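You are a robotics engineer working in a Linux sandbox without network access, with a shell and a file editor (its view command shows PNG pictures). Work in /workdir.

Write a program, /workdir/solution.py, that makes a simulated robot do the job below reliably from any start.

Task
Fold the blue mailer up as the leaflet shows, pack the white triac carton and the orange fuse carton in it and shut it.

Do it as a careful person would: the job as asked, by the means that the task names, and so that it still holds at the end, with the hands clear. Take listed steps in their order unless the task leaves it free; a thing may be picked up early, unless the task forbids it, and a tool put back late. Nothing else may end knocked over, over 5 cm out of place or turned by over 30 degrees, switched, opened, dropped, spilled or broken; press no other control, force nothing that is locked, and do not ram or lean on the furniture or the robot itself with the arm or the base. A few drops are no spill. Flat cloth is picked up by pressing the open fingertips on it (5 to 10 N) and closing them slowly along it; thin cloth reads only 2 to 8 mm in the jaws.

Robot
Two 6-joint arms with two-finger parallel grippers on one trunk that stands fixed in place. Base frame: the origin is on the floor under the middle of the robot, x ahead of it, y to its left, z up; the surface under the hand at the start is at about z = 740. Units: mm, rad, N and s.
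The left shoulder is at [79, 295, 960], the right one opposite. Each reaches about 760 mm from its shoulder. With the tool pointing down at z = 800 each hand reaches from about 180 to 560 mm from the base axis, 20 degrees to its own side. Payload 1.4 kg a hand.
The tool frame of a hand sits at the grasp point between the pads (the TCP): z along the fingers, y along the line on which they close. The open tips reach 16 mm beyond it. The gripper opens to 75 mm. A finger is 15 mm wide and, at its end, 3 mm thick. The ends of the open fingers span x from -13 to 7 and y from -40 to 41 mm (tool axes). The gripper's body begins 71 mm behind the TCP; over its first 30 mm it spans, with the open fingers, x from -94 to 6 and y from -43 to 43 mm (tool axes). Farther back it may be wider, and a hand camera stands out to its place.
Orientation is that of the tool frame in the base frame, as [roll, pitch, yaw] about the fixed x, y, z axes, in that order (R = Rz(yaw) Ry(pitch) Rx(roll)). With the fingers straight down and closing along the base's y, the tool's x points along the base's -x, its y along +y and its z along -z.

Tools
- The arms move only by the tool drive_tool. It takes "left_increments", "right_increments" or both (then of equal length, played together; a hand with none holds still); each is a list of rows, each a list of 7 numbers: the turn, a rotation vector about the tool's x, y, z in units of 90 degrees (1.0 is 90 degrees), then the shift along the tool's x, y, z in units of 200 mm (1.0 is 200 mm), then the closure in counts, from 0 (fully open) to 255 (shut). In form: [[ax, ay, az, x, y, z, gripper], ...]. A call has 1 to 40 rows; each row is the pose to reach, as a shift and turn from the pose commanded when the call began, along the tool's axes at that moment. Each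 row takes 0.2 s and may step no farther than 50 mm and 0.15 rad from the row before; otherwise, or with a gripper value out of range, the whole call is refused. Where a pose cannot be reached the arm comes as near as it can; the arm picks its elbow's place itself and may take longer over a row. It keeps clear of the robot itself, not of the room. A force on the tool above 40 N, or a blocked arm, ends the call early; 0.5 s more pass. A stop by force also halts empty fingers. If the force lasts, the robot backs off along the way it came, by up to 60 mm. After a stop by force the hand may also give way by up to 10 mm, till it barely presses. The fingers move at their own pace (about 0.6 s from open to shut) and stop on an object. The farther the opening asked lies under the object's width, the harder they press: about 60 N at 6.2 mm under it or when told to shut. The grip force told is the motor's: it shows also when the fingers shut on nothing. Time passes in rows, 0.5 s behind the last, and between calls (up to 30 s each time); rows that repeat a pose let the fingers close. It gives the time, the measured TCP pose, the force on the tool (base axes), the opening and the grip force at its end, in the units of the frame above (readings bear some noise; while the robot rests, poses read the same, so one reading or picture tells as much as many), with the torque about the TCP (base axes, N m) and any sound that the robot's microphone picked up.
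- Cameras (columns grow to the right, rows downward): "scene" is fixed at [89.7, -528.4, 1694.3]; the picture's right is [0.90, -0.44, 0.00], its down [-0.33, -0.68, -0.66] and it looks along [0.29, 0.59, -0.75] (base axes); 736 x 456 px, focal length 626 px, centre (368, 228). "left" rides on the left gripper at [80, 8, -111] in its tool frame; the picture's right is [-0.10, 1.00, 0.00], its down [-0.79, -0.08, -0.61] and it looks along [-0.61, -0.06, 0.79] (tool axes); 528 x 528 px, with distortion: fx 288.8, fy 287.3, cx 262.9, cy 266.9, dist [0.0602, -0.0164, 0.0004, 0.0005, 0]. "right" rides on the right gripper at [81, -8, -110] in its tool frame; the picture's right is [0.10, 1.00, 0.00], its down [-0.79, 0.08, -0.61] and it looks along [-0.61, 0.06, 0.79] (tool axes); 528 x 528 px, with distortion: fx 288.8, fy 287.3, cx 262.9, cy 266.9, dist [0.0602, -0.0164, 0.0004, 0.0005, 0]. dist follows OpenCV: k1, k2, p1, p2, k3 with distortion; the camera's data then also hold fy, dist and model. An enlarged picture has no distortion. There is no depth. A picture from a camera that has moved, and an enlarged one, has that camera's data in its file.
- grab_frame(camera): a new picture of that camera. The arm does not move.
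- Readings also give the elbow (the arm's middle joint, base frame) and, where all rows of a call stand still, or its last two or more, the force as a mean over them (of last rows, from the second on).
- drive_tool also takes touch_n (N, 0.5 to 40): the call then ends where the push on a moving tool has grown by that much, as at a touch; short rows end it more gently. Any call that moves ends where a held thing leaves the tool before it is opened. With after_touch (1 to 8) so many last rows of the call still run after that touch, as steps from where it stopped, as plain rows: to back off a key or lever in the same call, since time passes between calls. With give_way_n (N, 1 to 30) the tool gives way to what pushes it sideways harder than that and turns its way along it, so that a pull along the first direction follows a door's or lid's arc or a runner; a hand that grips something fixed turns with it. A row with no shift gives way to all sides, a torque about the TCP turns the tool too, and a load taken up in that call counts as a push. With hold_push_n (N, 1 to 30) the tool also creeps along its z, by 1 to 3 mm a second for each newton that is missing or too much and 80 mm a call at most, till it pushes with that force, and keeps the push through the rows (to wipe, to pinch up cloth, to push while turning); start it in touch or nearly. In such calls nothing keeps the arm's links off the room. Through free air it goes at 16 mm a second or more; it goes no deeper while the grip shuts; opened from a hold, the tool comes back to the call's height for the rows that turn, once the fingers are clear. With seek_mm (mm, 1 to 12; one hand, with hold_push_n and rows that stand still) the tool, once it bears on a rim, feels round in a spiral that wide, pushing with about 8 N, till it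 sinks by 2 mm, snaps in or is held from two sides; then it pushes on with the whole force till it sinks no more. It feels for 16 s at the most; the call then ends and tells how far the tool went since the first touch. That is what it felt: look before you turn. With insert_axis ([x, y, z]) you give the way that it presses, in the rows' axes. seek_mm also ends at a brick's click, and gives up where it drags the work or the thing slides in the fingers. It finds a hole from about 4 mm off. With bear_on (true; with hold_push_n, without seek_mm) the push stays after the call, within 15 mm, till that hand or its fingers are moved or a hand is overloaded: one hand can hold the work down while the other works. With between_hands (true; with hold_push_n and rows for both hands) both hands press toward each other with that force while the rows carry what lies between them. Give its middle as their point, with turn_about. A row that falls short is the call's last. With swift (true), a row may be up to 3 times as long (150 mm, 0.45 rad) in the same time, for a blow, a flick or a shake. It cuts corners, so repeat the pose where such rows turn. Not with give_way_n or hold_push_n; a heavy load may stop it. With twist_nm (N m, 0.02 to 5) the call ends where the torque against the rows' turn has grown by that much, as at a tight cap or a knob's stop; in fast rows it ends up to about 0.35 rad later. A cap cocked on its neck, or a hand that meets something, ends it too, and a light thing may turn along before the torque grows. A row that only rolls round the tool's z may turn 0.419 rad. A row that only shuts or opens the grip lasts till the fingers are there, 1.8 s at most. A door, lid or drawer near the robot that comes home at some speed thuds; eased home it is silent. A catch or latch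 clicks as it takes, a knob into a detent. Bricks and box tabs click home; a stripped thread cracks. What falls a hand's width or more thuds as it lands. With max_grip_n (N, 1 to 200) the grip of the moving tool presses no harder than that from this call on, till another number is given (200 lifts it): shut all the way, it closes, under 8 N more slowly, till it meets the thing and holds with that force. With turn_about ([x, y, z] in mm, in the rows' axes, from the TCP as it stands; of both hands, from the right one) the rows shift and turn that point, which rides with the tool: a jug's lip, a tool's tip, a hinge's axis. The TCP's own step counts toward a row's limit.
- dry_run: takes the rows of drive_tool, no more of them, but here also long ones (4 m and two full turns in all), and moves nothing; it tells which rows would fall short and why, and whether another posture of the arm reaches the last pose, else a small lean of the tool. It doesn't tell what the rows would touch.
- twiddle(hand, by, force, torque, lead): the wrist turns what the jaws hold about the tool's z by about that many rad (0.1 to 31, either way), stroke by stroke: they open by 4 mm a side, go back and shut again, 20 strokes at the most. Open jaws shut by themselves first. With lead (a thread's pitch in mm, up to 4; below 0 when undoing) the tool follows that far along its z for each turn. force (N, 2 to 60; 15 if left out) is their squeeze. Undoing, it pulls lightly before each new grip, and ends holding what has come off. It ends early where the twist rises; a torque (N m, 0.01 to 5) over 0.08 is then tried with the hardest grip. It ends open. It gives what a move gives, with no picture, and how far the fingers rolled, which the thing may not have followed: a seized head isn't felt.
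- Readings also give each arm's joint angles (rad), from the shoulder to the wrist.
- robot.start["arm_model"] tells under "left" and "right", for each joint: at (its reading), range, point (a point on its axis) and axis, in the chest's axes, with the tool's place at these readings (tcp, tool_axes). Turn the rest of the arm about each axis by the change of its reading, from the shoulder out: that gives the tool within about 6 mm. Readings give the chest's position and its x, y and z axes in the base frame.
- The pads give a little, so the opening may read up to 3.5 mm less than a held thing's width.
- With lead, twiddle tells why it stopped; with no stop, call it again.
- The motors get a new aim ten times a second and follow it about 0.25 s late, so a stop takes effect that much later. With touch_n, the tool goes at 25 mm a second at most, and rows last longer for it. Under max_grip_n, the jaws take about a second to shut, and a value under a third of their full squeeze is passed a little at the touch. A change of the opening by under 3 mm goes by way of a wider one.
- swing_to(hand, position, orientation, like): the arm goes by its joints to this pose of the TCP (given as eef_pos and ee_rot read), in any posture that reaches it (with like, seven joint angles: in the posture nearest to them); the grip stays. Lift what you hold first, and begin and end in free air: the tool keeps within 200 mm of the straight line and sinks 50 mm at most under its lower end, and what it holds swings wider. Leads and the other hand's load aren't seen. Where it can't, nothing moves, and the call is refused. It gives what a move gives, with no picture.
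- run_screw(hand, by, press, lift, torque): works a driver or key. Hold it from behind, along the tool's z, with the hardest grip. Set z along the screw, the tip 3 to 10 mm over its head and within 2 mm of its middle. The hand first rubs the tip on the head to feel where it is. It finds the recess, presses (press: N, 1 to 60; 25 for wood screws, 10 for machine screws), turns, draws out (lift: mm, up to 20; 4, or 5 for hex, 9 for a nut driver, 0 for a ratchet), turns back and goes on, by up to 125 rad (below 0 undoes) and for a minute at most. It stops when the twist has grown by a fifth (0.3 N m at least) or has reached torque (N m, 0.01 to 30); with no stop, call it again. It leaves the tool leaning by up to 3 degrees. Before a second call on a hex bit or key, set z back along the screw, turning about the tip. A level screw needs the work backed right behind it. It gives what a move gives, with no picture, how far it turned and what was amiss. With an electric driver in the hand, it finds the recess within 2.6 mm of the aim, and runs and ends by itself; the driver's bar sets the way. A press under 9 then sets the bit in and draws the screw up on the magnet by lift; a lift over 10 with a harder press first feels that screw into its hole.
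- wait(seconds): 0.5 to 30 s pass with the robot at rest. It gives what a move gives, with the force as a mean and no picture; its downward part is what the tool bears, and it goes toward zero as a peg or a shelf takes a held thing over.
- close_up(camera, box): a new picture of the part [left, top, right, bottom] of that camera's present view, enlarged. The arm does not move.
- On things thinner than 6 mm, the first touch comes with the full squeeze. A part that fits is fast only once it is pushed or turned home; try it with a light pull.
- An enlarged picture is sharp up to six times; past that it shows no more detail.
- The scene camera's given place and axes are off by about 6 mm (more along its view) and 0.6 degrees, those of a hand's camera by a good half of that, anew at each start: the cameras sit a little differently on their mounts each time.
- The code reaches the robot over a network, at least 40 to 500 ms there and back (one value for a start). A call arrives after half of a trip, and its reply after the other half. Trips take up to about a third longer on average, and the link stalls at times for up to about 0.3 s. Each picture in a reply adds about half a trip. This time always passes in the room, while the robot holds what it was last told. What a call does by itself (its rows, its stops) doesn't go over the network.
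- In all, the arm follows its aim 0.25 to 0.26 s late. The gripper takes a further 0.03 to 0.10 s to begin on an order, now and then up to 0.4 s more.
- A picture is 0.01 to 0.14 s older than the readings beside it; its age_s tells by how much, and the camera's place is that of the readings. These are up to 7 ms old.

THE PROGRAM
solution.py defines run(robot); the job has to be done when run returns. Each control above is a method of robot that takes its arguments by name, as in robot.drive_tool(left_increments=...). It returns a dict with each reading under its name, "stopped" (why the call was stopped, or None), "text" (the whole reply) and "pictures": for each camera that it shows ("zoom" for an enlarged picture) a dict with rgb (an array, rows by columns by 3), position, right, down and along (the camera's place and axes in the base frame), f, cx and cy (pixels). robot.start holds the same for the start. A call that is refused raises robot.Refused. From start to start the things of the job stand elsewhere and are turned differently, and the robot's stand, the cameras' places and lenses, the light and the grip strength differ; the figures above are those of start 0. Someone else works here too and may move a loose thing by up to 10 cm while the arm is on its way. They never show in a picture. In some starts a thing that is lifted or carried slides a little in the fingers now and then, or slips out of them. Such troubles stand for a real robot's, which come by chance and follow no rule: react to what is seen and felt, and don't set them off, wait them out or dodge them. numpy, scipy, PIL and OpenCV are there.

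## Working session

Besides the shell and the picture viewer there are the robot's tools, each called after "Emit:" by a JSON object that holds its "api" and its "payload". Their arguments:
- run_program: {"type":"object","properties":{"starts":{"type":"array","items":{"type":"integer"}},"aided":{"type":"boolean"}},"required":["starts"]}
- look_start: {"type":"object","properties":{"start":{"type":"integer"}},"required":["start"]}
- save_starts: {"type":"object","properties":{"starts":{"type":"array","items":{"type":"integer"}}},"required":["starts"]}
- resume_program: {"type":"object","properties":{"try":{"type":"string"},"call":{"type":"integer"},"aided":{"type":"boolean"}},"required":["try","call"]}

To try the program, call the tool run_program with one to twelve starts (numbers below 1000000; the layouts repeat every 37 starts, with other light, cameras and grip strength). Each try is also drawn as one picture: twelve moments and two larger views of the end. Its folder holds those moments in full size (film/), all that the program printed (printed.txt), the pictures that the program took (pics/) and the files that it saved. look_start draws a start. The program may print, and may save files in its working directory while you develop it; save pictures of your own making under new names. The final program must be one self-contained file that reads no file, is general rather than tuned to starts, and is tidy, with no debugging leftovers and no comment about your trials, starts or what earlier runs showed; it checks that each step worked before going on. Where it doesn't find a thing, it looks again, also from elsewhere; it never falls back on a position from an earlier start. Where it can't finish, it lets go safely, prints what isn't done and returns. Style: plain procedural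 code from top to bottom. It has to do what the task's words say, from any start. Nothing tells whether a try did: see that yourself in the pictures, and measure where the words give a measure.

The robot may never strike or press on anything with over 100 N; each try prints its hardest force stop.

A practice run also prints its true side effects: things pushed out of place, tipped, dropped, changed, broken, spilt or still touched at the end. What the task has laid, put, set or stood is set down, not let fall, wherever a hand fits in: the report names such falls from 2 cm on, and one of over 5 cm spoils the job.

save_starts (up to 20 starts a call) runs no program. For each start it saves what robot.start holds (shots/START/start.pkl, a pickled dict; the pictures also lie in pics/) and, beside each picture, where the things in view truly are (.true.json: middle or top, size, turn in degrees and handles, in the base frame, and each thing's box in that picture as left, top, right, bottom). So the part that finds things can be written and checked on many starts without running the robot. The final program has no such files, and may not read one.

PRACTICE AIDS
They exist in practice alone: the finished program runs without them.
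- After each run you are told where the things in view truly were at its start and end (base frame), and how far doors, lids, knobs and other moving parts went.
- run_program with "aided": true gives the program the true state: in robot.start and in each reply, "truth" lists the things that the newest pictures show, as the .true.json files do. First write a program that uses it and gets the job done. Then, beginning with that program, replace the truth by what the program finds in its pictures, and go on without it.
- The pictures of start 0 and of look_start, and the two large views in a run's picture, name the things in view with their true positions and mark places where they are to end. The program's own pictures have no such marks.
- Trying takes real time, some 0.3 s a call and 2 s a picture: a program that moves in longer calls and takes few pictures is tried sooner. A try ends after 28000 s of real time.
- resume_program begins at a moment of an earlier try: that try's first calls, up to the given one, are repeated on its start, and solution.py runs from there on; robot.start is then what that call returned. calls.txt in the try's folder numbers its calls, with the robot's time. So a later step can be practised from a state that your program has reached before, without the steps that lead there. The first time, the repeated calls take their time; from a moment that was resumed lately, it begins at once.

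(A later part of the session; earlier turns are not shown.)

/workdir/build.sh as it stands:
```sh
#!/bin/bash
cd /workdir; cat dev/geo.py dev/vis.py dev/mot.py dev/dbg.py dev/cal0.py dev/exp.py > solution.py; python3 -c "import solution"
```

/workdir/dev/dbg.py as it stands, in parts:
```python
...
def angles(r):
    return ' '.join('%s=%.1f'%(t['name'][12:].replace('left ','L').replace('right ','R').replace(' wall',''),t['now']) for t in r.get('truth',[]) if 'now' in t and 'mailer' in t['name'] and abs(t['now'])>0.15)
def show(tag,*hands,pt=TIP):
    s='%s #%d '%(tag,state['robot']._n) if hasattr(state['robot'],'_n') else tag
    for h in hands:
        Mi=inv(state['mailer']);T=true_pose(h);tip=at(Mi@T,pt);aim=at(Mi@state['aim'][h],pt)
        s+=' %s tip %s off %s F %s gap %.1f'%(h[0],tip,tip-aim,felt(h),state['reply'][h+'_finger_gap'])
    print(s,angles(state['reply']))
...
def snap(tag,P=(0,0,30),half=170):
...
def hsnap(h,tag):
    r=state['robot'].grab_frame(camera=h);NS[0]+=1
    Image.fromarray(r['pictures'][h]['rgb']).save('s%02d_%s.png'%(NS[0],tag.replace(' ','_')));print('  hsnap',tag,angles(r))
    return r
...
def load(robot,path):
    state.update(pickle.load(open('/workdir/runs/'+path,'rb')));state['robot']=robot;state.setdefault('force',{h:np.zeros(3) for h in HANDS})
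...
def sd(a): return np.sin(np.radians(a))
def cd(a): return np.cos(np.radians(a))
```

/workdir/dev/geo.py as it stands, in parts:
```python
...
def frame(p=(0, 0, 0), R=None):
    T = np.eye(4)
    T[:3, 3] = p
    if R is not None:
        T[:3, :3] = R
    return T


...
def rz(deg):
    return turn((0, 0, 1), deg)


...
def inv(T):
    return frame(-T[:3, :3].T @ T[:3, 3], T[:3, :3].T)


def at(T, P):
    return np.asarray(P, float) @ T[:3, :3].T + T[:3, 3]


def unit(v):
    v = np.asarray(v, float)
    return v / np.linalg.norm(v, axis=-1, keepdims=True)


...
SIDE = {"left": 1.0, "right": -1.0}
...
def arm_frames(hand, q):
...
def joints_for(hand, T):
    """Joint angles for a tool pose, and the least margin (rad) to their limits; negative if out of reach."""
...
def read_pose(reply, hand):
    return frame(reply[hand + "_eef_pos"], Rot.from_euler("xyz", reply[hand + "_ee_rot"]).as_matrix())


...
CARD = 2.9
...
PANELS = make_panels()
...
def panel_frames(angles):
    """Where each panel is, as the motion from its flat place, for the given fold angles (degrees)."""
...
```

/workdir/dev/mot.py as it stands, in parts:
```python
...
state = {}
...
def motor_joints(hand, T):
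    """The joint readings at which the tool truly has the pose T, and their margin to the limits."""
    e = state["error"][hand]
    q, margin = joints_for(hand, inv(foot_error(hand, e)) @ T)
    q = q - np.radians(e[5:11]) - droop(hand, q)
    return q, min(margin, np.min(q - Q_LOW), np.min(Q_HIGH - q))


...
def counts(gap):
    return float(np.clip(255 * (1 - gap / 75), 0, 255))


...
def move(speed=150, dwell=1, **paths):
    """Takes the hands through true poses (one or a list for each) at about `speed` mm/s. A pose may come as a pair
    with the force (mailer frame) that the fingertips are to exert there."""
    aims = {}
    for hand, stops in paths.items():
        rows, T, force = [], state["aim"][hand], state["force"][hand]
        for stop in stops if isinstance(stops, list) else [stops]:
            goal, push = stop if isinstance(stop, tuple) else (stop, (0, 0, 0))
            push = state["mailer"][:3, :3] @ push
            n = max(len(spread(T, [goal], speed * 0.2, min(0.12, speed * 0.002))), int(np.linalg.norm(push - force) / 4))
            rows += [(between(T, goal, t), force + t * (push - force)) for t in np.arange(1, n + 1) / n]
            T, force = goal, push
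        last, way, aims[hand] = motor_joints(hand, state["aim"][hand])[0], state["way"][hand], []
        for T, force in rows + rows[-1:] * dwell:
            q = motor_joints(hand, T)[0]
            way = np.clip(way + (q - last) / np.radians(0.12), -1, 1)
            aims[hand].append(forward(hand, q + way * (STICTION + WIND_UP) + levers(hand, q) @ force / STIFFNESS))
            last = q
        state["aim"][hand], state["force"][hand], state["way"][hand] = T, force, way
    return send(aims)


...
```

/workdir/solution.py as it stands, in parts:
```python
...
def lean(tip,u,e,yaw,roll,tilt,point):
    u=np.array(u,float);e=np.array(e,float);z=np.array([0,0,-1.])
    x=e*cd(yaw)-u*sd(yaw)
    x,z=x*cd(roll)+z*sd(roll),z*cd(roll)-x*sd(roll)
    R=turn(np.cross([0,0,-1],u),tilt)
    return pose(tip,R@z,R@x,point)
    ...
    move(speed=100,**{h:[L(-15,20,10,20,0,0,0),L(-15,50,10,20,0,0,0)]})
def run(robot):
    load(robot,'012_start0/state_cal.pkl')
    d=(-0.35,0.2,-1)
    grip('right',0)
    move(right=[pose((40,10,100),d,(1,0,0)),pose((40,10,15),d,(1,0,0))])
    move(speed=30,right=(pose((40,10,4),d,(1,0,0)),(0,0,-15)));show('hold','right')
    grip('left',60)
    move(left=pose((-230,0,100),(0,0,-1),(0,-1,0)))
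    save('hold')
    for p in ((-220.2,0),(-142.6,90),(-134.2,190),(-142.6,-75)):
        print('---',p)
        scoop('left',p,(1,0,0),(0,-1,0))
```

View /tmp/m1.png

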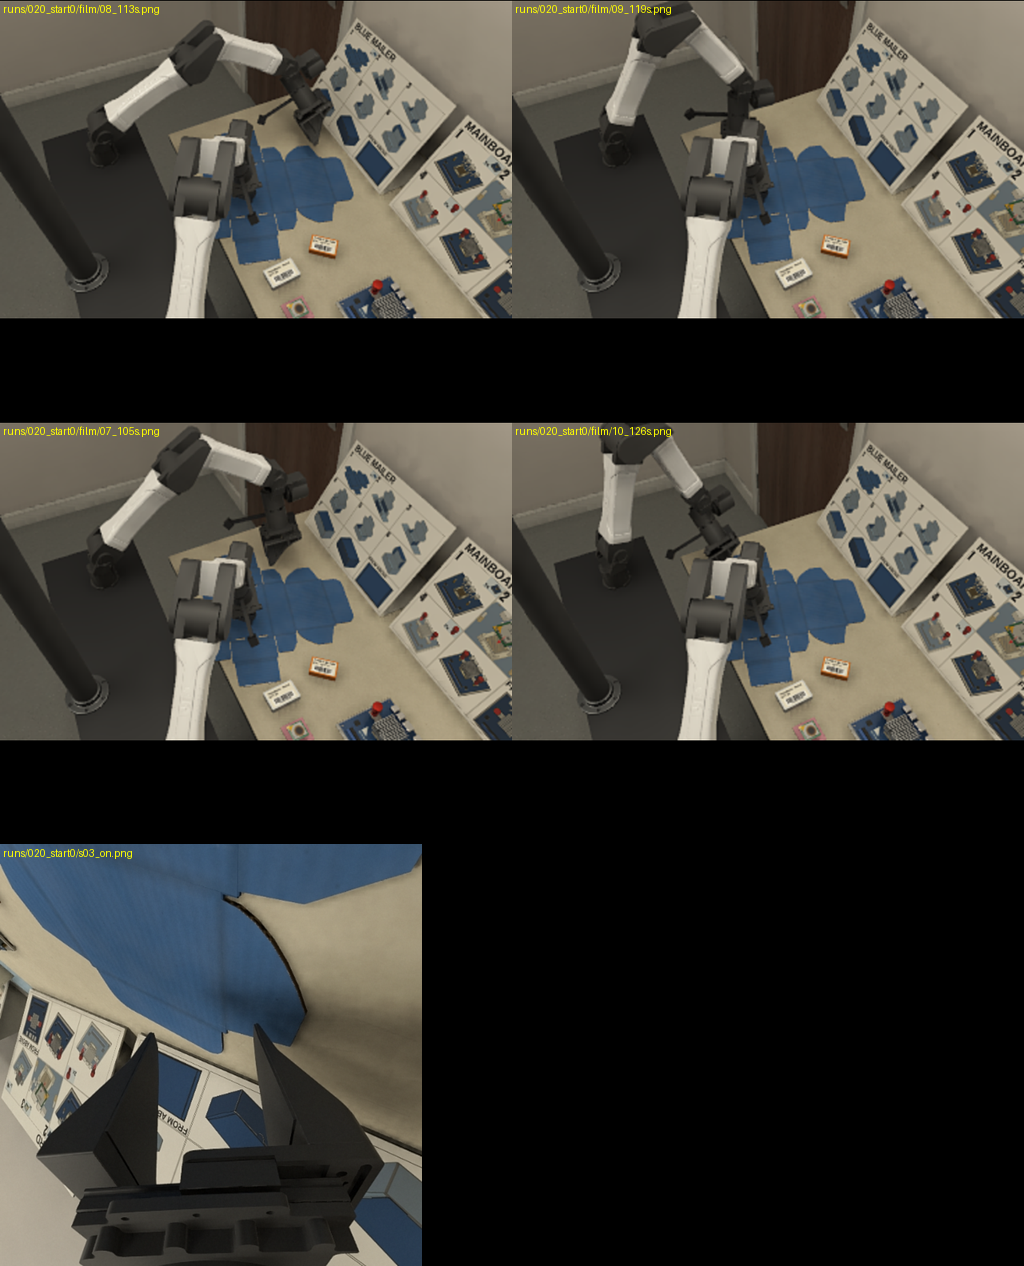

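```bash
cd /workdir; python3 - <<'E'
s=open('dev/exp.py').read()
a=s.index('def run(')
open('dev/lib0.py','w').write(s[:a])
s=open('dev/mot.py').read()
s=s.replace('''            q = motor_joints(hand, T)[0]
            way = np.clip''','''            q, margin = motor_joints(hand, T)
            if margin < 0:
                raise RuntimeError("out of reach: %s %s %s" % (hand, T[:3, 3], np.degrees(q)))
            way = np.clip''')
open('dev/mot.py','w').write(s)
E
sed -i 's#dev/cal0.py#dev/cal0.py dev/lib0.py#' build.sh; sed -n 44,54p runs/020_start0/calls.txt | tr '\n' ';'
cat > dev/exp.py <<'E'
def run(robot):
    load(robot,'020_start0/state_hold.pkl')
    u=np.array([1,0,0.]);e=(0,-1,0);P=np.array([-4,30,16.])
    def A(a,r=106): return lean((-93.3-r*cd(a),0,1.45+r*sd(a)),u,e,0,27,35,P)
    T=lean((-206.2,0,24),u,e,0,27,35,P)
    state['aim']['left']=T;state['command']['left']=read_pose(robot.start,'left');state['reply']=robot.start
    swing_=robot.drive_tool(left_increments=[[0,0,0,0,0,0,counts(60)]])
    now=12
    def go(a):
        nonlocal now
        move(speed=80,left=[A(b) for b in np.linspace(now,a,2+int(abs(a-now)/8))[1:]]);now=a
        show('a%d'%a,'left',pt=P);r=robot.grab_frame(camera='left');print('      ',angles(r))
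    for a in (20,30,40,5,50,70,10,70,90,20):
        go(a)
    for k in range(2):
        robot.wait(seconds=15);hsnap('left','later')
    for a in (90,105,90,60,30):
        go(a)
    snap('end',(-100,0,40),130)
E
./build.sh
```

```text
44 76.4 s drive_tool;45 77.8 s drive_tool;46 79.4 s drive_tool;47 81.8 s drive_tool;48 83.8 s drive_tool;49 86.0 s drive_tool;50 87.2 s drive_tool;51 89.6 s drive_tool;52 91.0 s drive_tool;53 91.1 s grab_frame;54 93.3 s drive_tool;
```

Emit:
{"api": "resume_program", "payload": {"try": "020_start0", "call": 52, "aided": true}}

```text
start 0: the program ran to its end; ended at 152 s after 36 calls; force stops 0; side effects: order box is still touched; picture: runs/021_start0/film.png
truly, at the start (base frame, mm): blue mailer middle [379.0, 131.0, 741.0], turned -107.0 degrees; blue mailer inside top [383.0, 130.0, 743.0], turned -107.0 degrees; orange fuse carton middle [470.0, -114.0, 749.0], turned -42.0 degrees; blue mailer left front ear middle [331.0, 266.0, 741.0], turned to -0.0 degrees (shut 90.0, open 0.0); cartridge fuse middle [369.0, -580.0, 751.0], turned -90.0 degrees; blue mailer front wall middle [296.0, 157.0, 741.0], turned to 0.0 degrees (shut 90.0, open 0.0); cartridge fuse middle [413.0, -580.0, 751.0], turned -90.0 degrees; fuse rest middle [390.0, -580.0, 745.0], turned -90.0 degrees; scrap tray middle [335.0, -405.0, 751.0], turned -90.0 degrees; blue mailer left outer wall middle [415.0, 250.0, 741.0], turned to -0.0 degrees (shut 90.0, open 0.0); blue mailer left wall top middle [425.0, 282.0, 741.0], turned to 0.0 degrees (shut 90.0, open 0.0); ring choke middle [365.0, -650.0, 746.0], turned -90.0 degrees; blue mailer left inner wall middle [435.0, 314.0, 741.0], turned to 0.0 degrees (shut 90.0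, open 0.0); blue mailer left back ear middle [495.0, 216.0, 741.0], turned to 0.0 degrees (shut 90.0, open 0.0); ring choke middle [425.0, -650.0, 746.0], turned -90.0 degrees; blue mailer back wall middle [462.0, 106.0, 741.0], turned to -0.0 degrees (shut 90.0, open 0.0)
truly, at the end (base frame, mm): blue mailer middle [379.0, 131.0, 741.0], turned -107.0 degrees; white triac carton middle [344.0, -134.0, 749.0], turned 2.0 degrees; blue mailer inside top [383.0, 130.0, 743.0], turned -107.0 degrees; orange fuse carton middle [470.0, -114.0, 749.0], turned -42.0 degrees; blue mailer left inner wall middle [425.0, 279.0, 817.0], turned to 1.4 degrees (shut 90.0, open 0.0); blue mailer left wall top middle [419.0, 260.0, 791.0], turned to 1.4 degrees (shut 90.0, open 0.0); blue mailer left outer wall middle [413.0, 239.0, 765.0], turned to 50.0 degrees (shut 90.0, open 0.0); blue mailer right outer wall middle [343.0, 13.0, 742.0], turned to 0.0 degrees (shut 90.0, open 0.0); blue mailer back wall middle [463.0, 106.0, 741.0], turned to 0.0 degrees (shut 90.0, open 0.0); blue mailer front wall middle [296.0, 157.0, 742.0], turned to 0.0 degrees (shut 90.0, open 0.0); blue mailer right back ear middle [427.0, -4.0, 742.0], turned to 0.0 degrees (shut 90.0, open 0.0); blue mailer right wall top middle [333.0, -20.0, 742.0], turned to -0.0 degrees (shut 90.0, open 0.0); blue mailer right front ear middle [263.0, 47.0, 742.0], turned to 0.0 degrees (shut 90.0, open 0.0); blue mailer left front ear middle [331.0, 266.0, 742.0], turned to -0.0 degrees (shut 90.0, open 0.0); blue mailer left back ear middle [495.0, 216.0, 742.0], turned to 0.0 degrees (shut 90.0, open 0.0); blue mailer right inner wall middle [323.0, -51.0, 742.0], turned to -0.0 degrees (shut 90.0, open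 0.0)
truly, parts that move: blue mailer left front ear turns from 90 (shut) to 0 (open) degrees: -0 at the start, -0 to -0 on the way, -0 at the end; blue mailer front wall turns from 90 (shut) to 0 (open) degrees: 0 at the start, 0 to 0 on the way, 0 at the end; blue mailer left outer wall turns from 90 (shut) to 0 (open) degrees: -0 at the start, -0 to 99 on the way, 50 at the end; blue mailer left wall top turns from 90 (shut) to 0 (open) degrees: 0 at the start, 0 to 11.1 on the way, 1.4 at the end; blue mailer left inner wall turns from 90 (shut) to 0 (open) degrees: 0 at the start, 0 to 10.2 on the way, 1.4 at the end; blue mailer left back ear turns from 90 (shut) to 0 (open) degrees: 0 at the start, 0 to 0 on the way, 0 at the end; blue mailer back wall turns from 90 (shut) to 0 (open) degrees: -0 at the start, -0 to -0 on the way, 0 at the end; blue mailer right inner wall turns from 90 (shut) to 0 (open) degrees: 0 at the start, 0 to 0 on the way, -0 at the end
a40 #7  l tip [-173.8    2.    72.6] off [0.7 2.  3. ] F [-0.4  0.5  0.2] gap 60.1 Linner=10.0 Lwall top=11.0 Louter=33.0
       Linner=10.0 Lwall top=11.0 Louter=33.0
a5 #9  l tip [-194.1    4.4   17.7] off [4.8 4.4 7.1] F [-1.5  0.1  0.1] gap 59.9 Linner=2.7 Lwall top=2.8 Louter=17.0
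       Linner=2.7 Lwall top=2.8 Louter=17.0
a50 #11  l tip [-153.6   -1.2   86.5] off [ 7.8 -1.2  3.8] F [-1.8  0.4  0.5] gap 60.1 Linner=5.5 Lwall top=6.4 Louter=50.3
       Linner=5.5 Lwall top=6.4 Louter=50.3
a70 #13  l tip [-123.8   -0.1  107. ] off [ 5.8 -0.1  5.9] F [-0.8  1.7 -1.1] gap 59.9 Linner=5.1 Lwall top=5.9 Louter=70.5
       Linner=5.1 Lwall top=5.9 Louter=70.5
a10 #15  l tip [-185.5   -0.6   26.4] off [12.2 -0.6  6.5] F [-2.6 -0.2  0.4] gap 59.9 Linner=1.4 Lwall top=1.3 Louter=32.3
       Linner=1.4 Lwall top=1.3 Louter=32.3
a70 #17  l tip [-122.1   -1.8  106.1] off [ 7.4 -1.8  5. ] F [-1.6  0.3  0.4] gap 59.9 Linner=3.1 Lwall top=4.0 Louter=72.9
       Linner=3.1 Lwall top=4.0 Louter=72.9
a90 #19  l tip [-85.4  -0.4 113.5] off [ 7.9 -0.4  6.1] F [-1.8  0.2  0.1] gap 59.9 Linner=3.3 Lwall top=4.0 Louter=93.0
       Linner=3.3 Lwall top=4.0 Louter=93.1
a20 #21  l tip [-182.2   -0.    42.6] off [10.7 -0.   4.9] F [-2.2  0.3 -0.4] gap 59.9 Linner=1.4 Lwall top=1.4 Louter=43.8
       Linner=1.4 Lwall top=1.4 Louter=43.8
  hsnap later Linner=1.4 Lwall top=1.3 Louter=43.8
  hsnap later Linner=1.3 Lwall top=1.3 Louter=43.8
a90 #27  l tip [-86.9  -0.2 115.4] off [ 6.4 -0.2  8. ] F [-0.9  1.3 -0.9] gap 59.9 Linner=2.9 Lwall top=3.5 Louter=92.5
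       Linner=2.9 Lwall top=3.5 Louter=92.5
   NOTE None ['left hand out of reach, approached as far as the arm can: row 2 (row 2: the arm would meet the other arm; short by 16.0 mm and 0.0 rad)']
a105 #29  l tip [-73.7  -0.5 115.4] off [0. 0. 0.] F [-0.8 -0.9  1.4] gap 59.9 Linner=3.0 Lwall top=3.7 Louter=99.0
       Linner=3.0 Lwall top=3.7 Louter=99.0
a90 #31  l tip [-91.   -1.1 106.3] off [ 2.3 -1.1 -1.2] F [-1.3 -1.6  1.7] gap 59.9 Linner=2.9 Lwall top=3.5 Louter=91.3
       Linner=2.9 Lwall top=3.5 Louter=91.3
a60 #33  l tip [-143.9   -0.2   93.1] off [ 2.4 -0.2 -0.2] F [-0.8 -0.7  1. ] gap 59.9 Linner=2.0 Lwall top=2.1 Louter=60.6
       Linner=2.0 Lwall top=2.1 Louter=60.6
a30 #35  l tip [-181.2   -1.2   53.8] off [ 3.9 -1.2 -0.7] F [-1.1 -0.8  1.4] gap 59.9 Linner=1.4 Lwall top=1.4 Louter=50.0
       Linner=1.4 Lwall top=1.4 Louter=50.0
  snap end Linner=1.4 Lwall top=1.4 Louter=50.0 ([379.0, 131.0, 741.0], -107.0, 0)
```

```bash
cd /workdir; cat > /tmp/t.py <<'E'
import json,glob,numpy as np
names={}
for s in range(20):
    d={}
    for f in glob.glob(f'shots/{s}/pics/*.true.json'):
        j=json.load(open(f))
        for t in (j if isinstance(j,list) else j.get('things',j.get('truth',[]))):
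            d[t['name']]=t
    def c(n):
        t=d.get(n)
        if not t: return '       -       '
        p=t.get('centre') or t.get('top');return '%4d %4d %4d '%(p[0],p[1],t.get('yaw',0))
    print('%2d'%s,c('blue mailer'),'|',c('white triac carton'),c('orange fuse carton'),'|',c('chip stand'),c('red thumb nut'),c('scrap tray'))
    for n,t in d.items():
        if 'mailer' not in n: names[n]=t.get('size')
print(names)
E
python3 /tmp/t.py
```

```text
 0  379  131 -107  |        -         470 -114  -42  |        -               -         335 -405  -90 
 1  400   34 -110  |  378 -233 -153   561 -236  -49  |  335 -325  -90   503 -470  -90         -       
 2  368   98  -85  |  603 -196   68   418 -261   35  |  335 -325  -90   503 -470  -90         -       
 3  392   69 -108  |  323 -235 -163   423 -233   35  |        -         503 -470  -90   335 -505  -90 
 4  475   79  -51  |  632 -191    2   458 -148   18  |        -               -         435 -505  -90 
 5  368  197  -80  |  314  -40  117   589   28 -171  |        -         503 -320  -90   335 -355  -90 
 6  362  169  -89  |  530  -71 -101   431 -131 -103  |        -         503 -370  -90   335 -405  -90 
 7  334  206  -95  |  323 -107  -31   479  -70   49  |        -         503 -370  -90   335 -405  -90 
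 8  296   40  -97  |  394 -252  -95   291 -244   77  |  285 -325  -90   453 -370  -90         -       
 9  396   77  -65  |  496 -202  170   618  -65   93  |        -         503 -420  -90   335 -455  -90 
10  403  125 -101  |  602 -236 -163   494 -170  103  |        -               -         385 -455  -90 
11  490   36 -123  |  525 -308  157   621 -211  -34  |  435 -375  -90   603 -420  -90   435 -555  -90 
12  373  213 -107  |  450 -176 -105   554  -33  -46  |  335 -225  -90   503 -370  -90   335 -405  -90 
13  394  131  -93  |  532 -106  108   369 -143 -178  |        -         503 -420  -90   335 -455  -90 
14  353  217  -89  |  314  -62  -84   563  -55  113  |        -               -         335 -355  -90 
15  395   89  -86  |  431 -225 -122   676 -140  146  |        -               -         385 -505  -90 
16  344  189  -91  |  406 -176  -93   537  -52   33  |        -         503 -370  -90   335 -405  -90 
17  445   59  -83  |  737 -190  -68   563 -239  164  |        -               -         435 -505  -90 
18  444  114  -94  |  422 -176  -90   607 -224  -84  |        -         553 -420  -90   385 -455  -90 
19  389  195  -80  |  512 -124  123   358 -125  -51  |        -         503 -370  -90   335 -405  -90 
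{'orange fuse carton': [66.0, 44.0, 18.0], 'cartridge fuse': [38.0, 10.0, 10.0], 'fuse rest': [30.0, 75.0, 10.0], 'scrap tray': [90.0, 75.0, 22.0], 'ring choke': [26.0, 25.0, 13.0], 'white triac carton': [75.0, 48.0, 18.0], 'scorched processor': [38.0, 38.0, 5.0], 'chip stand': [56.0, 56.0, 15.0], 'red thumb nut': [22.0, 22.0, 38.0], 'finned cooler': [120.0, 52.0, 27.0], 'mainboard': [150.0, 150.0, 41.0]}
```

```bash
cd /workdir; cat > dev/check.py <<'E'
# offline reach / clearance checker (development only)
exec(open('/workdir/dev/geo.py').read())
np.set_printoptions(precision=0,suppress=True,linewidth=170)
TIP=np.array([1.5,0,16.])
def seg(a,b,r=0,step=7):
    a,b=np.array(a,float),np.array(b,float);n=max(2,int(np.linalg.norm(b-a)/step)+1)
    return [(*(a+(b-a)*t),r) for t in np.linspace(0,1,n)]
def poly(P,r=0): return [p for a,b in zip(P,P[1:]) for p in seg(a,b,r)]
_G={}
def gripper(gap):
    if gap in _G: return _G[gap]
    f=[]
    for s in (-1,1):
        g=gap/2
        for line in ([(7,0,16),(7,0,-63)],[(7,1.8,16),(7,7,-13),(7,23.3,-52),(7,23.3,-63)],
                     [(-4,0,16),(-43,2,-25),(-72,2,-45),(-94,2,-51),(-94,2,-63)],[(-4,1.8,16),(-12,7,-13),(-30,23,-52),(-94,12,-58)],[(-43,6,-25),(-30,23,-52)]):
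            f+=poly([(x,s*(g+y),z) for x,y,z in line])
    b=[]
    for z in (-63,-87): b+=poly([(6,-43,z),(6,43,z),(-95,43,z),(-95,-43,z),(6,-43,z)])
    b+=seg((-44,0,-100),(-44,0,-166),29,15)
    c=seg((-16,0,-120),(70,0,-120),9,12)+[(86,0,-120,24)]
    _G[gap]=(np.array(f),np.array(b),np.array(c));return _G[gap]
def body(hand,T,gap):
    q,m=joints_for(hand,T);fr=arm_frames(hand,q)
    parts={}
    for n,p in zip(('finger','rails','cam'),gripper(gap)): parts[n]=np.c_[at(T,p[:,:3]),p[:,3]]
    parts['wrist']=np.array(seg(at(fr[3],(235,0,250)),at(fr[3],(310,0,250)),31,15)+seg(at(fr[3],(300,0,250)),at(fr[3],(265,0,324)),30,15)+seg(at(fr[2],(265,0,324)),at(fr[2],(20,0,324)),33,25))
    return parts,q,m
def poly_dist(P,outline):
    O=np.array(outline,float);A,B=O,np.roll(O,-1,0);d=B-A
    t=np.clip(((P[:,None,:2]-A)*d).sum(-1)/np.maximum((d*d).sum(-1),1e-9),0,1)
    e=np.linalg.norm(P[:,None,:2]-A-t[...,None]*d,axis=-1).min(1)
    y=P[:,None,1];cross=((A[:,1]>y)!=(B[:,1]>y))&(P[:,None,0]<A[:,0]+(y-A[:,1])*d[:,0]/np.where(d[:,1]==0,1e-9,d[:,1]))
    e[cross.sum(1)%2==1]=0
    return np.hypot(e,np.maximum(np.abs(P[:,2]-CARD/2)-CARD/2,0))
def short(n): return n.replace('left ','L').replace('right ','R').replace(' ','')
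def clear(M,hand,Tm,gap,angles,touch=(),near=22):
    """clearances of one hand; Tm in the mailer frame; the part of the fingers within `near` of the tips may touch `touch`"""
    T=M@Tm;parts,q,m=body(hand,T,gap);out={'joint':m*100}
    fr=panel_frames(angles);Mi=inv(M)
    for pn,P in parts.items():
        Q=at(Mi,P[:,:3]);r=P[:,3]
        tipish=(gripper(gap)[0][:,2]>16-near) if pn=='finger' else np.zeros(len(P),bool)
        for n,F in fr.items():
            d=poly_dist(at(inv(F),Q),PANELS[n][3])-r
            if n in touch:
                if pn=='finger': d=np.where(tipish,99,d+6)
            elif abs(F[2,2]-1)<1e-6 and abs(F[2,3])<1e-6: continue
            out[pn+'-'+short(n)]=d.min()
        out[pn+'-table']=np.where(tipish,99,Q[:,2]-r-3).min()
        dx=P[:,0]-165;dz=P[:,2]-858
        out[pn+'-guard']=(np.where((dx>0)&(dz>0),np.hypot(dx,dz),np.maximum(dx,dz))-r*0.7).min()
    return out,parts,q
def apart(pa,pb):
    A=np.vstack(list(pa.values()))[::2];B=np.vstack(list(pb.values()))[::2]
    return (np.linalg.norm(A[:,None,:3]-B[None,:,:3],axis=-1)-A[:,None,3]-B[None,:,3]).min()-25
def tool(hand,tip,out,front,spin,point=TIP):
    s=-SIDE[hand]
    z=-unit((s*np.tan(np.radians(out)),-np.tan(np.radians(front)),1))
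    e=np.array([s*np.sin(np.radians(spin)),-np.cos(np.radians(spin)),0]);x=unit(e-z*(e@z))
    R=np.array([x,np.cross(z,x),z]).T
    return frame(np.asarray(tip,float)-R@point,R)
PLACES=[frame((cx,cy,740),rz(yaw)) for cx,cy,yaw in ((368,72,-90),(392,72,-90),(368,155,-90),(392,155,-90))]
def worst(hands,angles,places=PLACES):
    """hands: list of (hand,Tm,gap,touch)"""
    W={}
    for M in places:
        ps=[]
        for hand,Tm,gap,touch in hands:
            o,p,q=clear(M,hand,Tm,gap,angles,touch);ps.append(p)
            for k,v in o.items(): W[hand[0]+':'+k]=min(W.get(hand[0]+':'+k,999),v)
        if len(ps)==2: W['arms']=min(W.get('arms',999),apart(*ps))
    return sorted(W.items(),key=lambda kv:kv[1])
def report(tag,hands,angles,n=3):
    print('%-14s'%tag,'  '.join('%s %.0f'%kv for kv in worst(hands,angles)[:n]))
def on(panel,x,y,angles,off=0):
    return at(panel_frames(angles)[panel],(x,y,-off))
def search(make,angles,x0,spread=(12,12,25),n=120,cap=18,pull=0.03,seed=0):
    rng=np.random.default_rng(seed);x0=np.array(x0,float)
    def f(x):
        v=np.array([k[1] for k in worst(make(x),angles)]);return -np.log(np.exp(-np.minimum(v,cap+15)/3).sum()+np.exp(-cap/3))*3-pull*np.linalg.norm(x-x0)
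    x,b=x0,f(x0)
    for i in range(n):
        y=x+rng.normal(0,1,len(x))*spread*(1-i/n*0.85);v=f(y)
        if v>b: x,b=y,v
    return np.round(x)
E
cat > /tmp/d1.py <<'E'
exec(open('/workdir/dev/check.py').read())
import time;t=time.time()
print('back wall phase 1')
H=('right',tool('right',(10,25,3),30,25,0),0,('floor',))
for a in (10,30,50,75):
    A={'back':a,'lid':5,'left wing':8}
    report(a,[H,('left',tool('left',on('left wing',-118,180,A),40,20-a*0.4,0,np.array([1.5,30,16])),60,('left wing',))],A)
print(time.time()-t)
print('phase 2, shut fingers')
H=('right',tool('right',(190,10,3),30,15,0),0,('right inner',))
for a in (35,60,90,115,140):
    A={'back':a,'lid':5,'left wing':5,'front':90}
    mk=lambda x:[H,('left',tool('left',on('left wing',-115,180,A),*x),0,('left wing',))]
    x=search(mk,A,(50,0,0),n=60);report('%d %s'%(a,x),mk(x),A)
E
time python3 /tmp/d1.py
```

```text
back wall phase 1
10             r:finger-table 18  l:finger-Lwing 20  l:joint 24
30             l:joint 6  l:finger-Lwing 16  r:finger-table 18
50             l:joint 1  l:finger-Lwing 15  l:finger-flap 15
75             l:joint -8  r:finger-lid 0  l:finger-lid 0
0.2548849582672119
phase 2, shut fingers
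35 [27. 32. 21.] r:finger-table 20  l:finger-Lwing 24  r:finger-Rinner 26
60 [ 39.   1. -28.] l:finger-Lwing 12  l:joint 17  r:finger-table 20
90 [67. 44. -3.] l:finger-Lwing 15  r:finger-table 20  r:finger-Rinner 26
115 [ 22. -11.   6.] r:finger-table 20  l:finger-Lwing 20  r:finger-Rinner 26
140 [ 35. -16.  -7.] l:finger-Lfrontear 19  r:finger-table 20  l:finger-Lwing 25
real	0m21.148s
user	0m20.445s
sys	0m0.453s
```

```bash
cd /workdir; ls; ls dev; wc -l dev/*; cat dev/geo.py
```

```text
build.sh
dev
last.sh
mont.py
pics
runs
shots
solution.py
start0
base0.py
cal.pkl
cal0.py
cal2.pkl
check.py
dbg.py
exp.py
fing.pkl
flat.py
geo.py
kin0.py
lib0.py
mot.py
mv0.py
rect.py
t1.py
t10.py
t11.py
t2.py
t3.py
t4.py
t5.py
t6.py
t7.py
t8.py
t9.py
vis.py
     26 dev/base0.py
    530 dev/cal.pkl
     28 dev/cal0.py
   2521 dev/cal2.pkl
     86 dev/check.py
     45 dev/dbg.py
     19 dev/exp.py
   7851 dev/fing.pkl
     47 dev/flat.py
    177 dev/geo.py
     29 dev/kin0.py
     17 dev/lib0.py
    247 dev/mot.py
     30 dev/mv0.py
     23 dev/rect.py
      8 dev/t1.py
     12 dev/t10.py
     17 dev/t11.py
     13 dev/t2.py
     18 dev/t3.py
     43 dev/t4.py
     27 dev/t5.py
     18 dev/t6.py
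     12 dev/t7.py
     15 dev/t8.py
     20 dev/t9.py
    116 dev/vis.py
  11995 total
import numpy as np
import cv2
from scipy.spatial.transform import Rotation as Rot
from scipy.optimize import least_squares

HANDS = ("left", "right")
TABLE = 740.0


def frame(p=(0, 0, 0), R=None):
    T = np.eye(4)
    T[:3, 3] = p
    if R is not None:
        T[:3, :3] = R
    return T


def turn(axis, deg):
    return cv2.Rodrigues(np.asarray(axis, float) * np.radians(deg))[0]


def rx(deg):
    return turn((1, 0, 0), deg)


def ry(deg):
    return turn((0, 1, 0), deg)


def rz(deg):
    return turn((0, 0, 1), deg)


def about(point, axis, deg):
    R = turn(axis, deg)
    return frame(np.asarray(point, float) - R @ point, R)


def inv(T):
    return frame(-T[:3, :3].T @ T[:3, 3], T[:3, :3].T)


def at(T, P):
    return np.asarray(P, float) @ T[:3, :3].T + T[:3, 3]


def unit(v):
    v = np.asarray(v, float)
    return v / np.linalg.norm(v, axis=-1, keepdims=True)


def rotvec(R):
    return Rot.from_matrix(R).as_rotvec()


def twist(v):
    return frame(v[:3], cv2.Rodrigues(np.asarray(v[3:6], float))[0])


DOWN = np.diag([-1.0, 1.0, -1.0])

# ---------------------------------------------------------------- arms
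# Joints: base yaw, shoulder, elbow, wrist pitch, wrist yaw, roll; each zero with the upper arm
# upright, the forearm level and the fingers straight down.
SIDE = {"left": 1.0, "right": -1.0}
Q_LOW = np.array([-2.5, -1.53, -1.53, -3.10, -1.53, -2.05])
Q_HIGH = np.array([2.5, 2.05, 1.48, -0.036, 1.53, 2.05])
JOINT_POINT = np.array([[0, 0, 0], [20, 0, 0], [20, 0, 264], [265, 0, 324], [265, 0, 250], [265, 0, 250.0]])
JOINT_AXIS = np.array([[0, 0, 1], [0, 1, 0], [0, 1, 0], [0, 1, 0], [1, 0, 0], [0, 0, 1.0]])
TOOL_ZERO = frame((221, 0, 83.7), DOWN)


def arm_frames(hand, q):
    T = frame((60, 300 * SIDE[hand], 960))
    out = []
    for p, a, angle in zip(JOINT_POINT, JOINT_AXIS, q):
        T = T @ about(p, a, np.degrees(angle))
        out.append(T)
    return out


def forward(hand, q):
    return arm_frames(hand, q)[-1] @ TOOL_ZERO


def joints_for(hand, T):
    """Joint angles for a tool pose, and the least margin (rad) to their limits; negative if out of reach."""
    w = at(T, (-44, 0, -166.3)) - (60, 300 * SIDE[hand], 960)
    yaw = np.arctan2(w[1], w[0])
    R = rz(-np.degrees(yaw)) @ T[:3, :3] @ DOWN
    up = R[:, 2]
    pitch, lean = np.arctan2(up[0], up[2]), -np.arcsin(np.clip(up[1], -1, 1))
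    rest = (ry(np.degrees(pitch)) @ rx(np.degrees(lean))).T @ R
    r, z = np.hypot(w[0], w[1]) + 74 * np.sin(pitch) - 20, w[2] + 74 * np.cos(pitch)
    fore, d = np.hypot(245, 60), np.hypot(r, z)
    bend = np.arccos(np.clip((d * d - 264 ** 2 - fore ** 2) / (2 * 264 * fore), -1, 1))
    shoulder = np.arctan2(r, z) - np.arctan2(fore * np.sin(bend), 264 + fore * np.cos(bend))
    elbow = bend - np.arctan2(245, 60)
    q = np.array([yaw, shoulder, elbow, pitch - shoulder - elbow, lean, np.arctan2(rest[1, 0], rest[0, 0])])
    return q, min(np.min(q - Q_LOW), np.min(Q_HIGH - q), (264 + fore - 4 - d) / 100)


def read_pose(reply, hand):
    return frame(reply[hand + "_eef_pos"], Rot.from_euler("xyz", reply[hand + "_ee_rot"]).as_matrix())


def to_robot_joints(hand, q):
    s = SIDE[hand]
    return [-s * q[0], q[1], 0.0, q[2] + np.pi / 2, q[3] + np.pi / 2, s * q[4] + np.pi / 2, s * q[5]]


# ---------------------------------------------------------------- the mailer
# Mailer frame: origin on the table under the middle of the floor panel, x to the right, y toward the lid.
CARD = 2.9


def mirrored(half):
    return half + [(-x, y) for x, y in half[::-1]]


def make_panels():
    """name: (parent, point on the hinge, hinge axis, outline), all as the blank lies flat."""
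    panels = {
        "floor": (None, None, None, mirrored([(93.3, -56.5), (93.3, 56.5)])),
        "front": ("floor", (0, -56.5), (-1, 0, 0), mirrored(
            [(0, -106.8), (5.5, -108.2), (9.5, -112.2), (11, -117.6), (90.2, -117.6), (90.2, -56.5)])[:-1]),
        "back": ("floor", (0, 56.5), (1, 0, 0), mirrored([(90.2, 56.5), (90.2, 118.4)])),
        "lid": ("back", (0, 118.4), (1, 0, 0), mirrored([(82.3, 118.4), (82.3, 228.4)])),
        "flap": ("lid", (0, 228.4), (1, 0, 0), mirrored(
            [(77.6, 228.4), (77.6, 260), (76.2, 269), (71, 276.3), (63.5, 281.2), (54.5, 283)])),
    }
    for s, side in ((-1, "left"), (1, "right")):
        ear = [(90, 59.7), (138, 59.7), (142.6, 64.1), (142.6, 99.6), (117.4, 113.6), (90, 116)]
        for name, parent, x, outline in (
            ("front ear", "front", 90, [(x, -y) for x, y in ear[::-1]]),
            ("back ear", "back", 90, ear),
            ("outer", "floor", 93.3, [(93.3, -57.7), (154.6, -57.7), (154.6, 57.7), (93.3, 57.7)]),
            ("top", side + " outer", 154.2, [(154.6, -53.9), (161.2, -53.7), (161.2, 53.7), (154.6, 53.9)]),
            ("inner", side + " top", 161.2, [(161.2, -53.7), (220.2, -50.7), (220.2, -40.6), (223.4, -38.8),
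                                             (223.4, -20.8), (220.2, -19), (220.2, 19), (223.4, 20.8),
                                             (223.4, 38.8), (220.2, 40.6), (220.2, 50.7), (161.2, 53.7)]),
            ("wing", "lid", 81.6, [(82.3, 120.4), (90.5, 122.1), (99.2, 125.8), (108, 132.3), (116.7, 141),
                                   (125.5, 152.5), (134.2, 167), (134.2, 202.7), (82.3, 220.7)]),
        ):
            panels[side + " " + name] = (parent, (s * x, 0), (0, -s, 0), [(s * x, y) for x, y in outline[::s]])
    return panels


PANELS = make_panels()
SLOTS = [[(s * 84.7, t * 18), (s * 89.2, t * 18), (s * 89.2, t * 41.7), (s * 84.7, t * 41.7)]
         for s in (-1, 1) for t in (-1, 1)]


def panel_frames(angles):
    """Where each panel is, as the motion from its flat place, for the given fold angles (degrees)."""
    frames = {"floor": np.eye(4)}
    for name, (parent, point, axis, _) in PANELS.items():
        if parent:
            frames[name] = frames[parent] @ about(np.array([*point, CARD / 2]), axis, angles.get(name, 0.0))
    return frames


def camera_pose(pic):
    U, _, V = np.linalg.svd(np.array([pic["right"], pic["down"], pic["along"]], float).T)
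    return frame(pic["position"], U @ V)


def project(pic, P):
    """Pixels of points given in the camera's own frame."""
    z = np.maximum(P[..., 2], 1.0)
    x, y = P[..., 0] / z, P[..., 1] / z
    if "dist" in pic:
        k1, k2, p1, p2, _ = pic["dist"]
        r2 = np.minimum(x * x + y * y, 3.0)
        k = 1 + r2 * (k1 + k2 * r2)
        x, y = x * k + 2 * p1 * x * y + p2 * (r2 + 2 * x * x), y * k + 2 * p2 * x * y + p1 * (r2 + 2 * y * y)
    return np.stack([pic["f"] * x + pic["cx"], pic.get("fy", pic["f"]) * y + pic["cy"]], -1)
```

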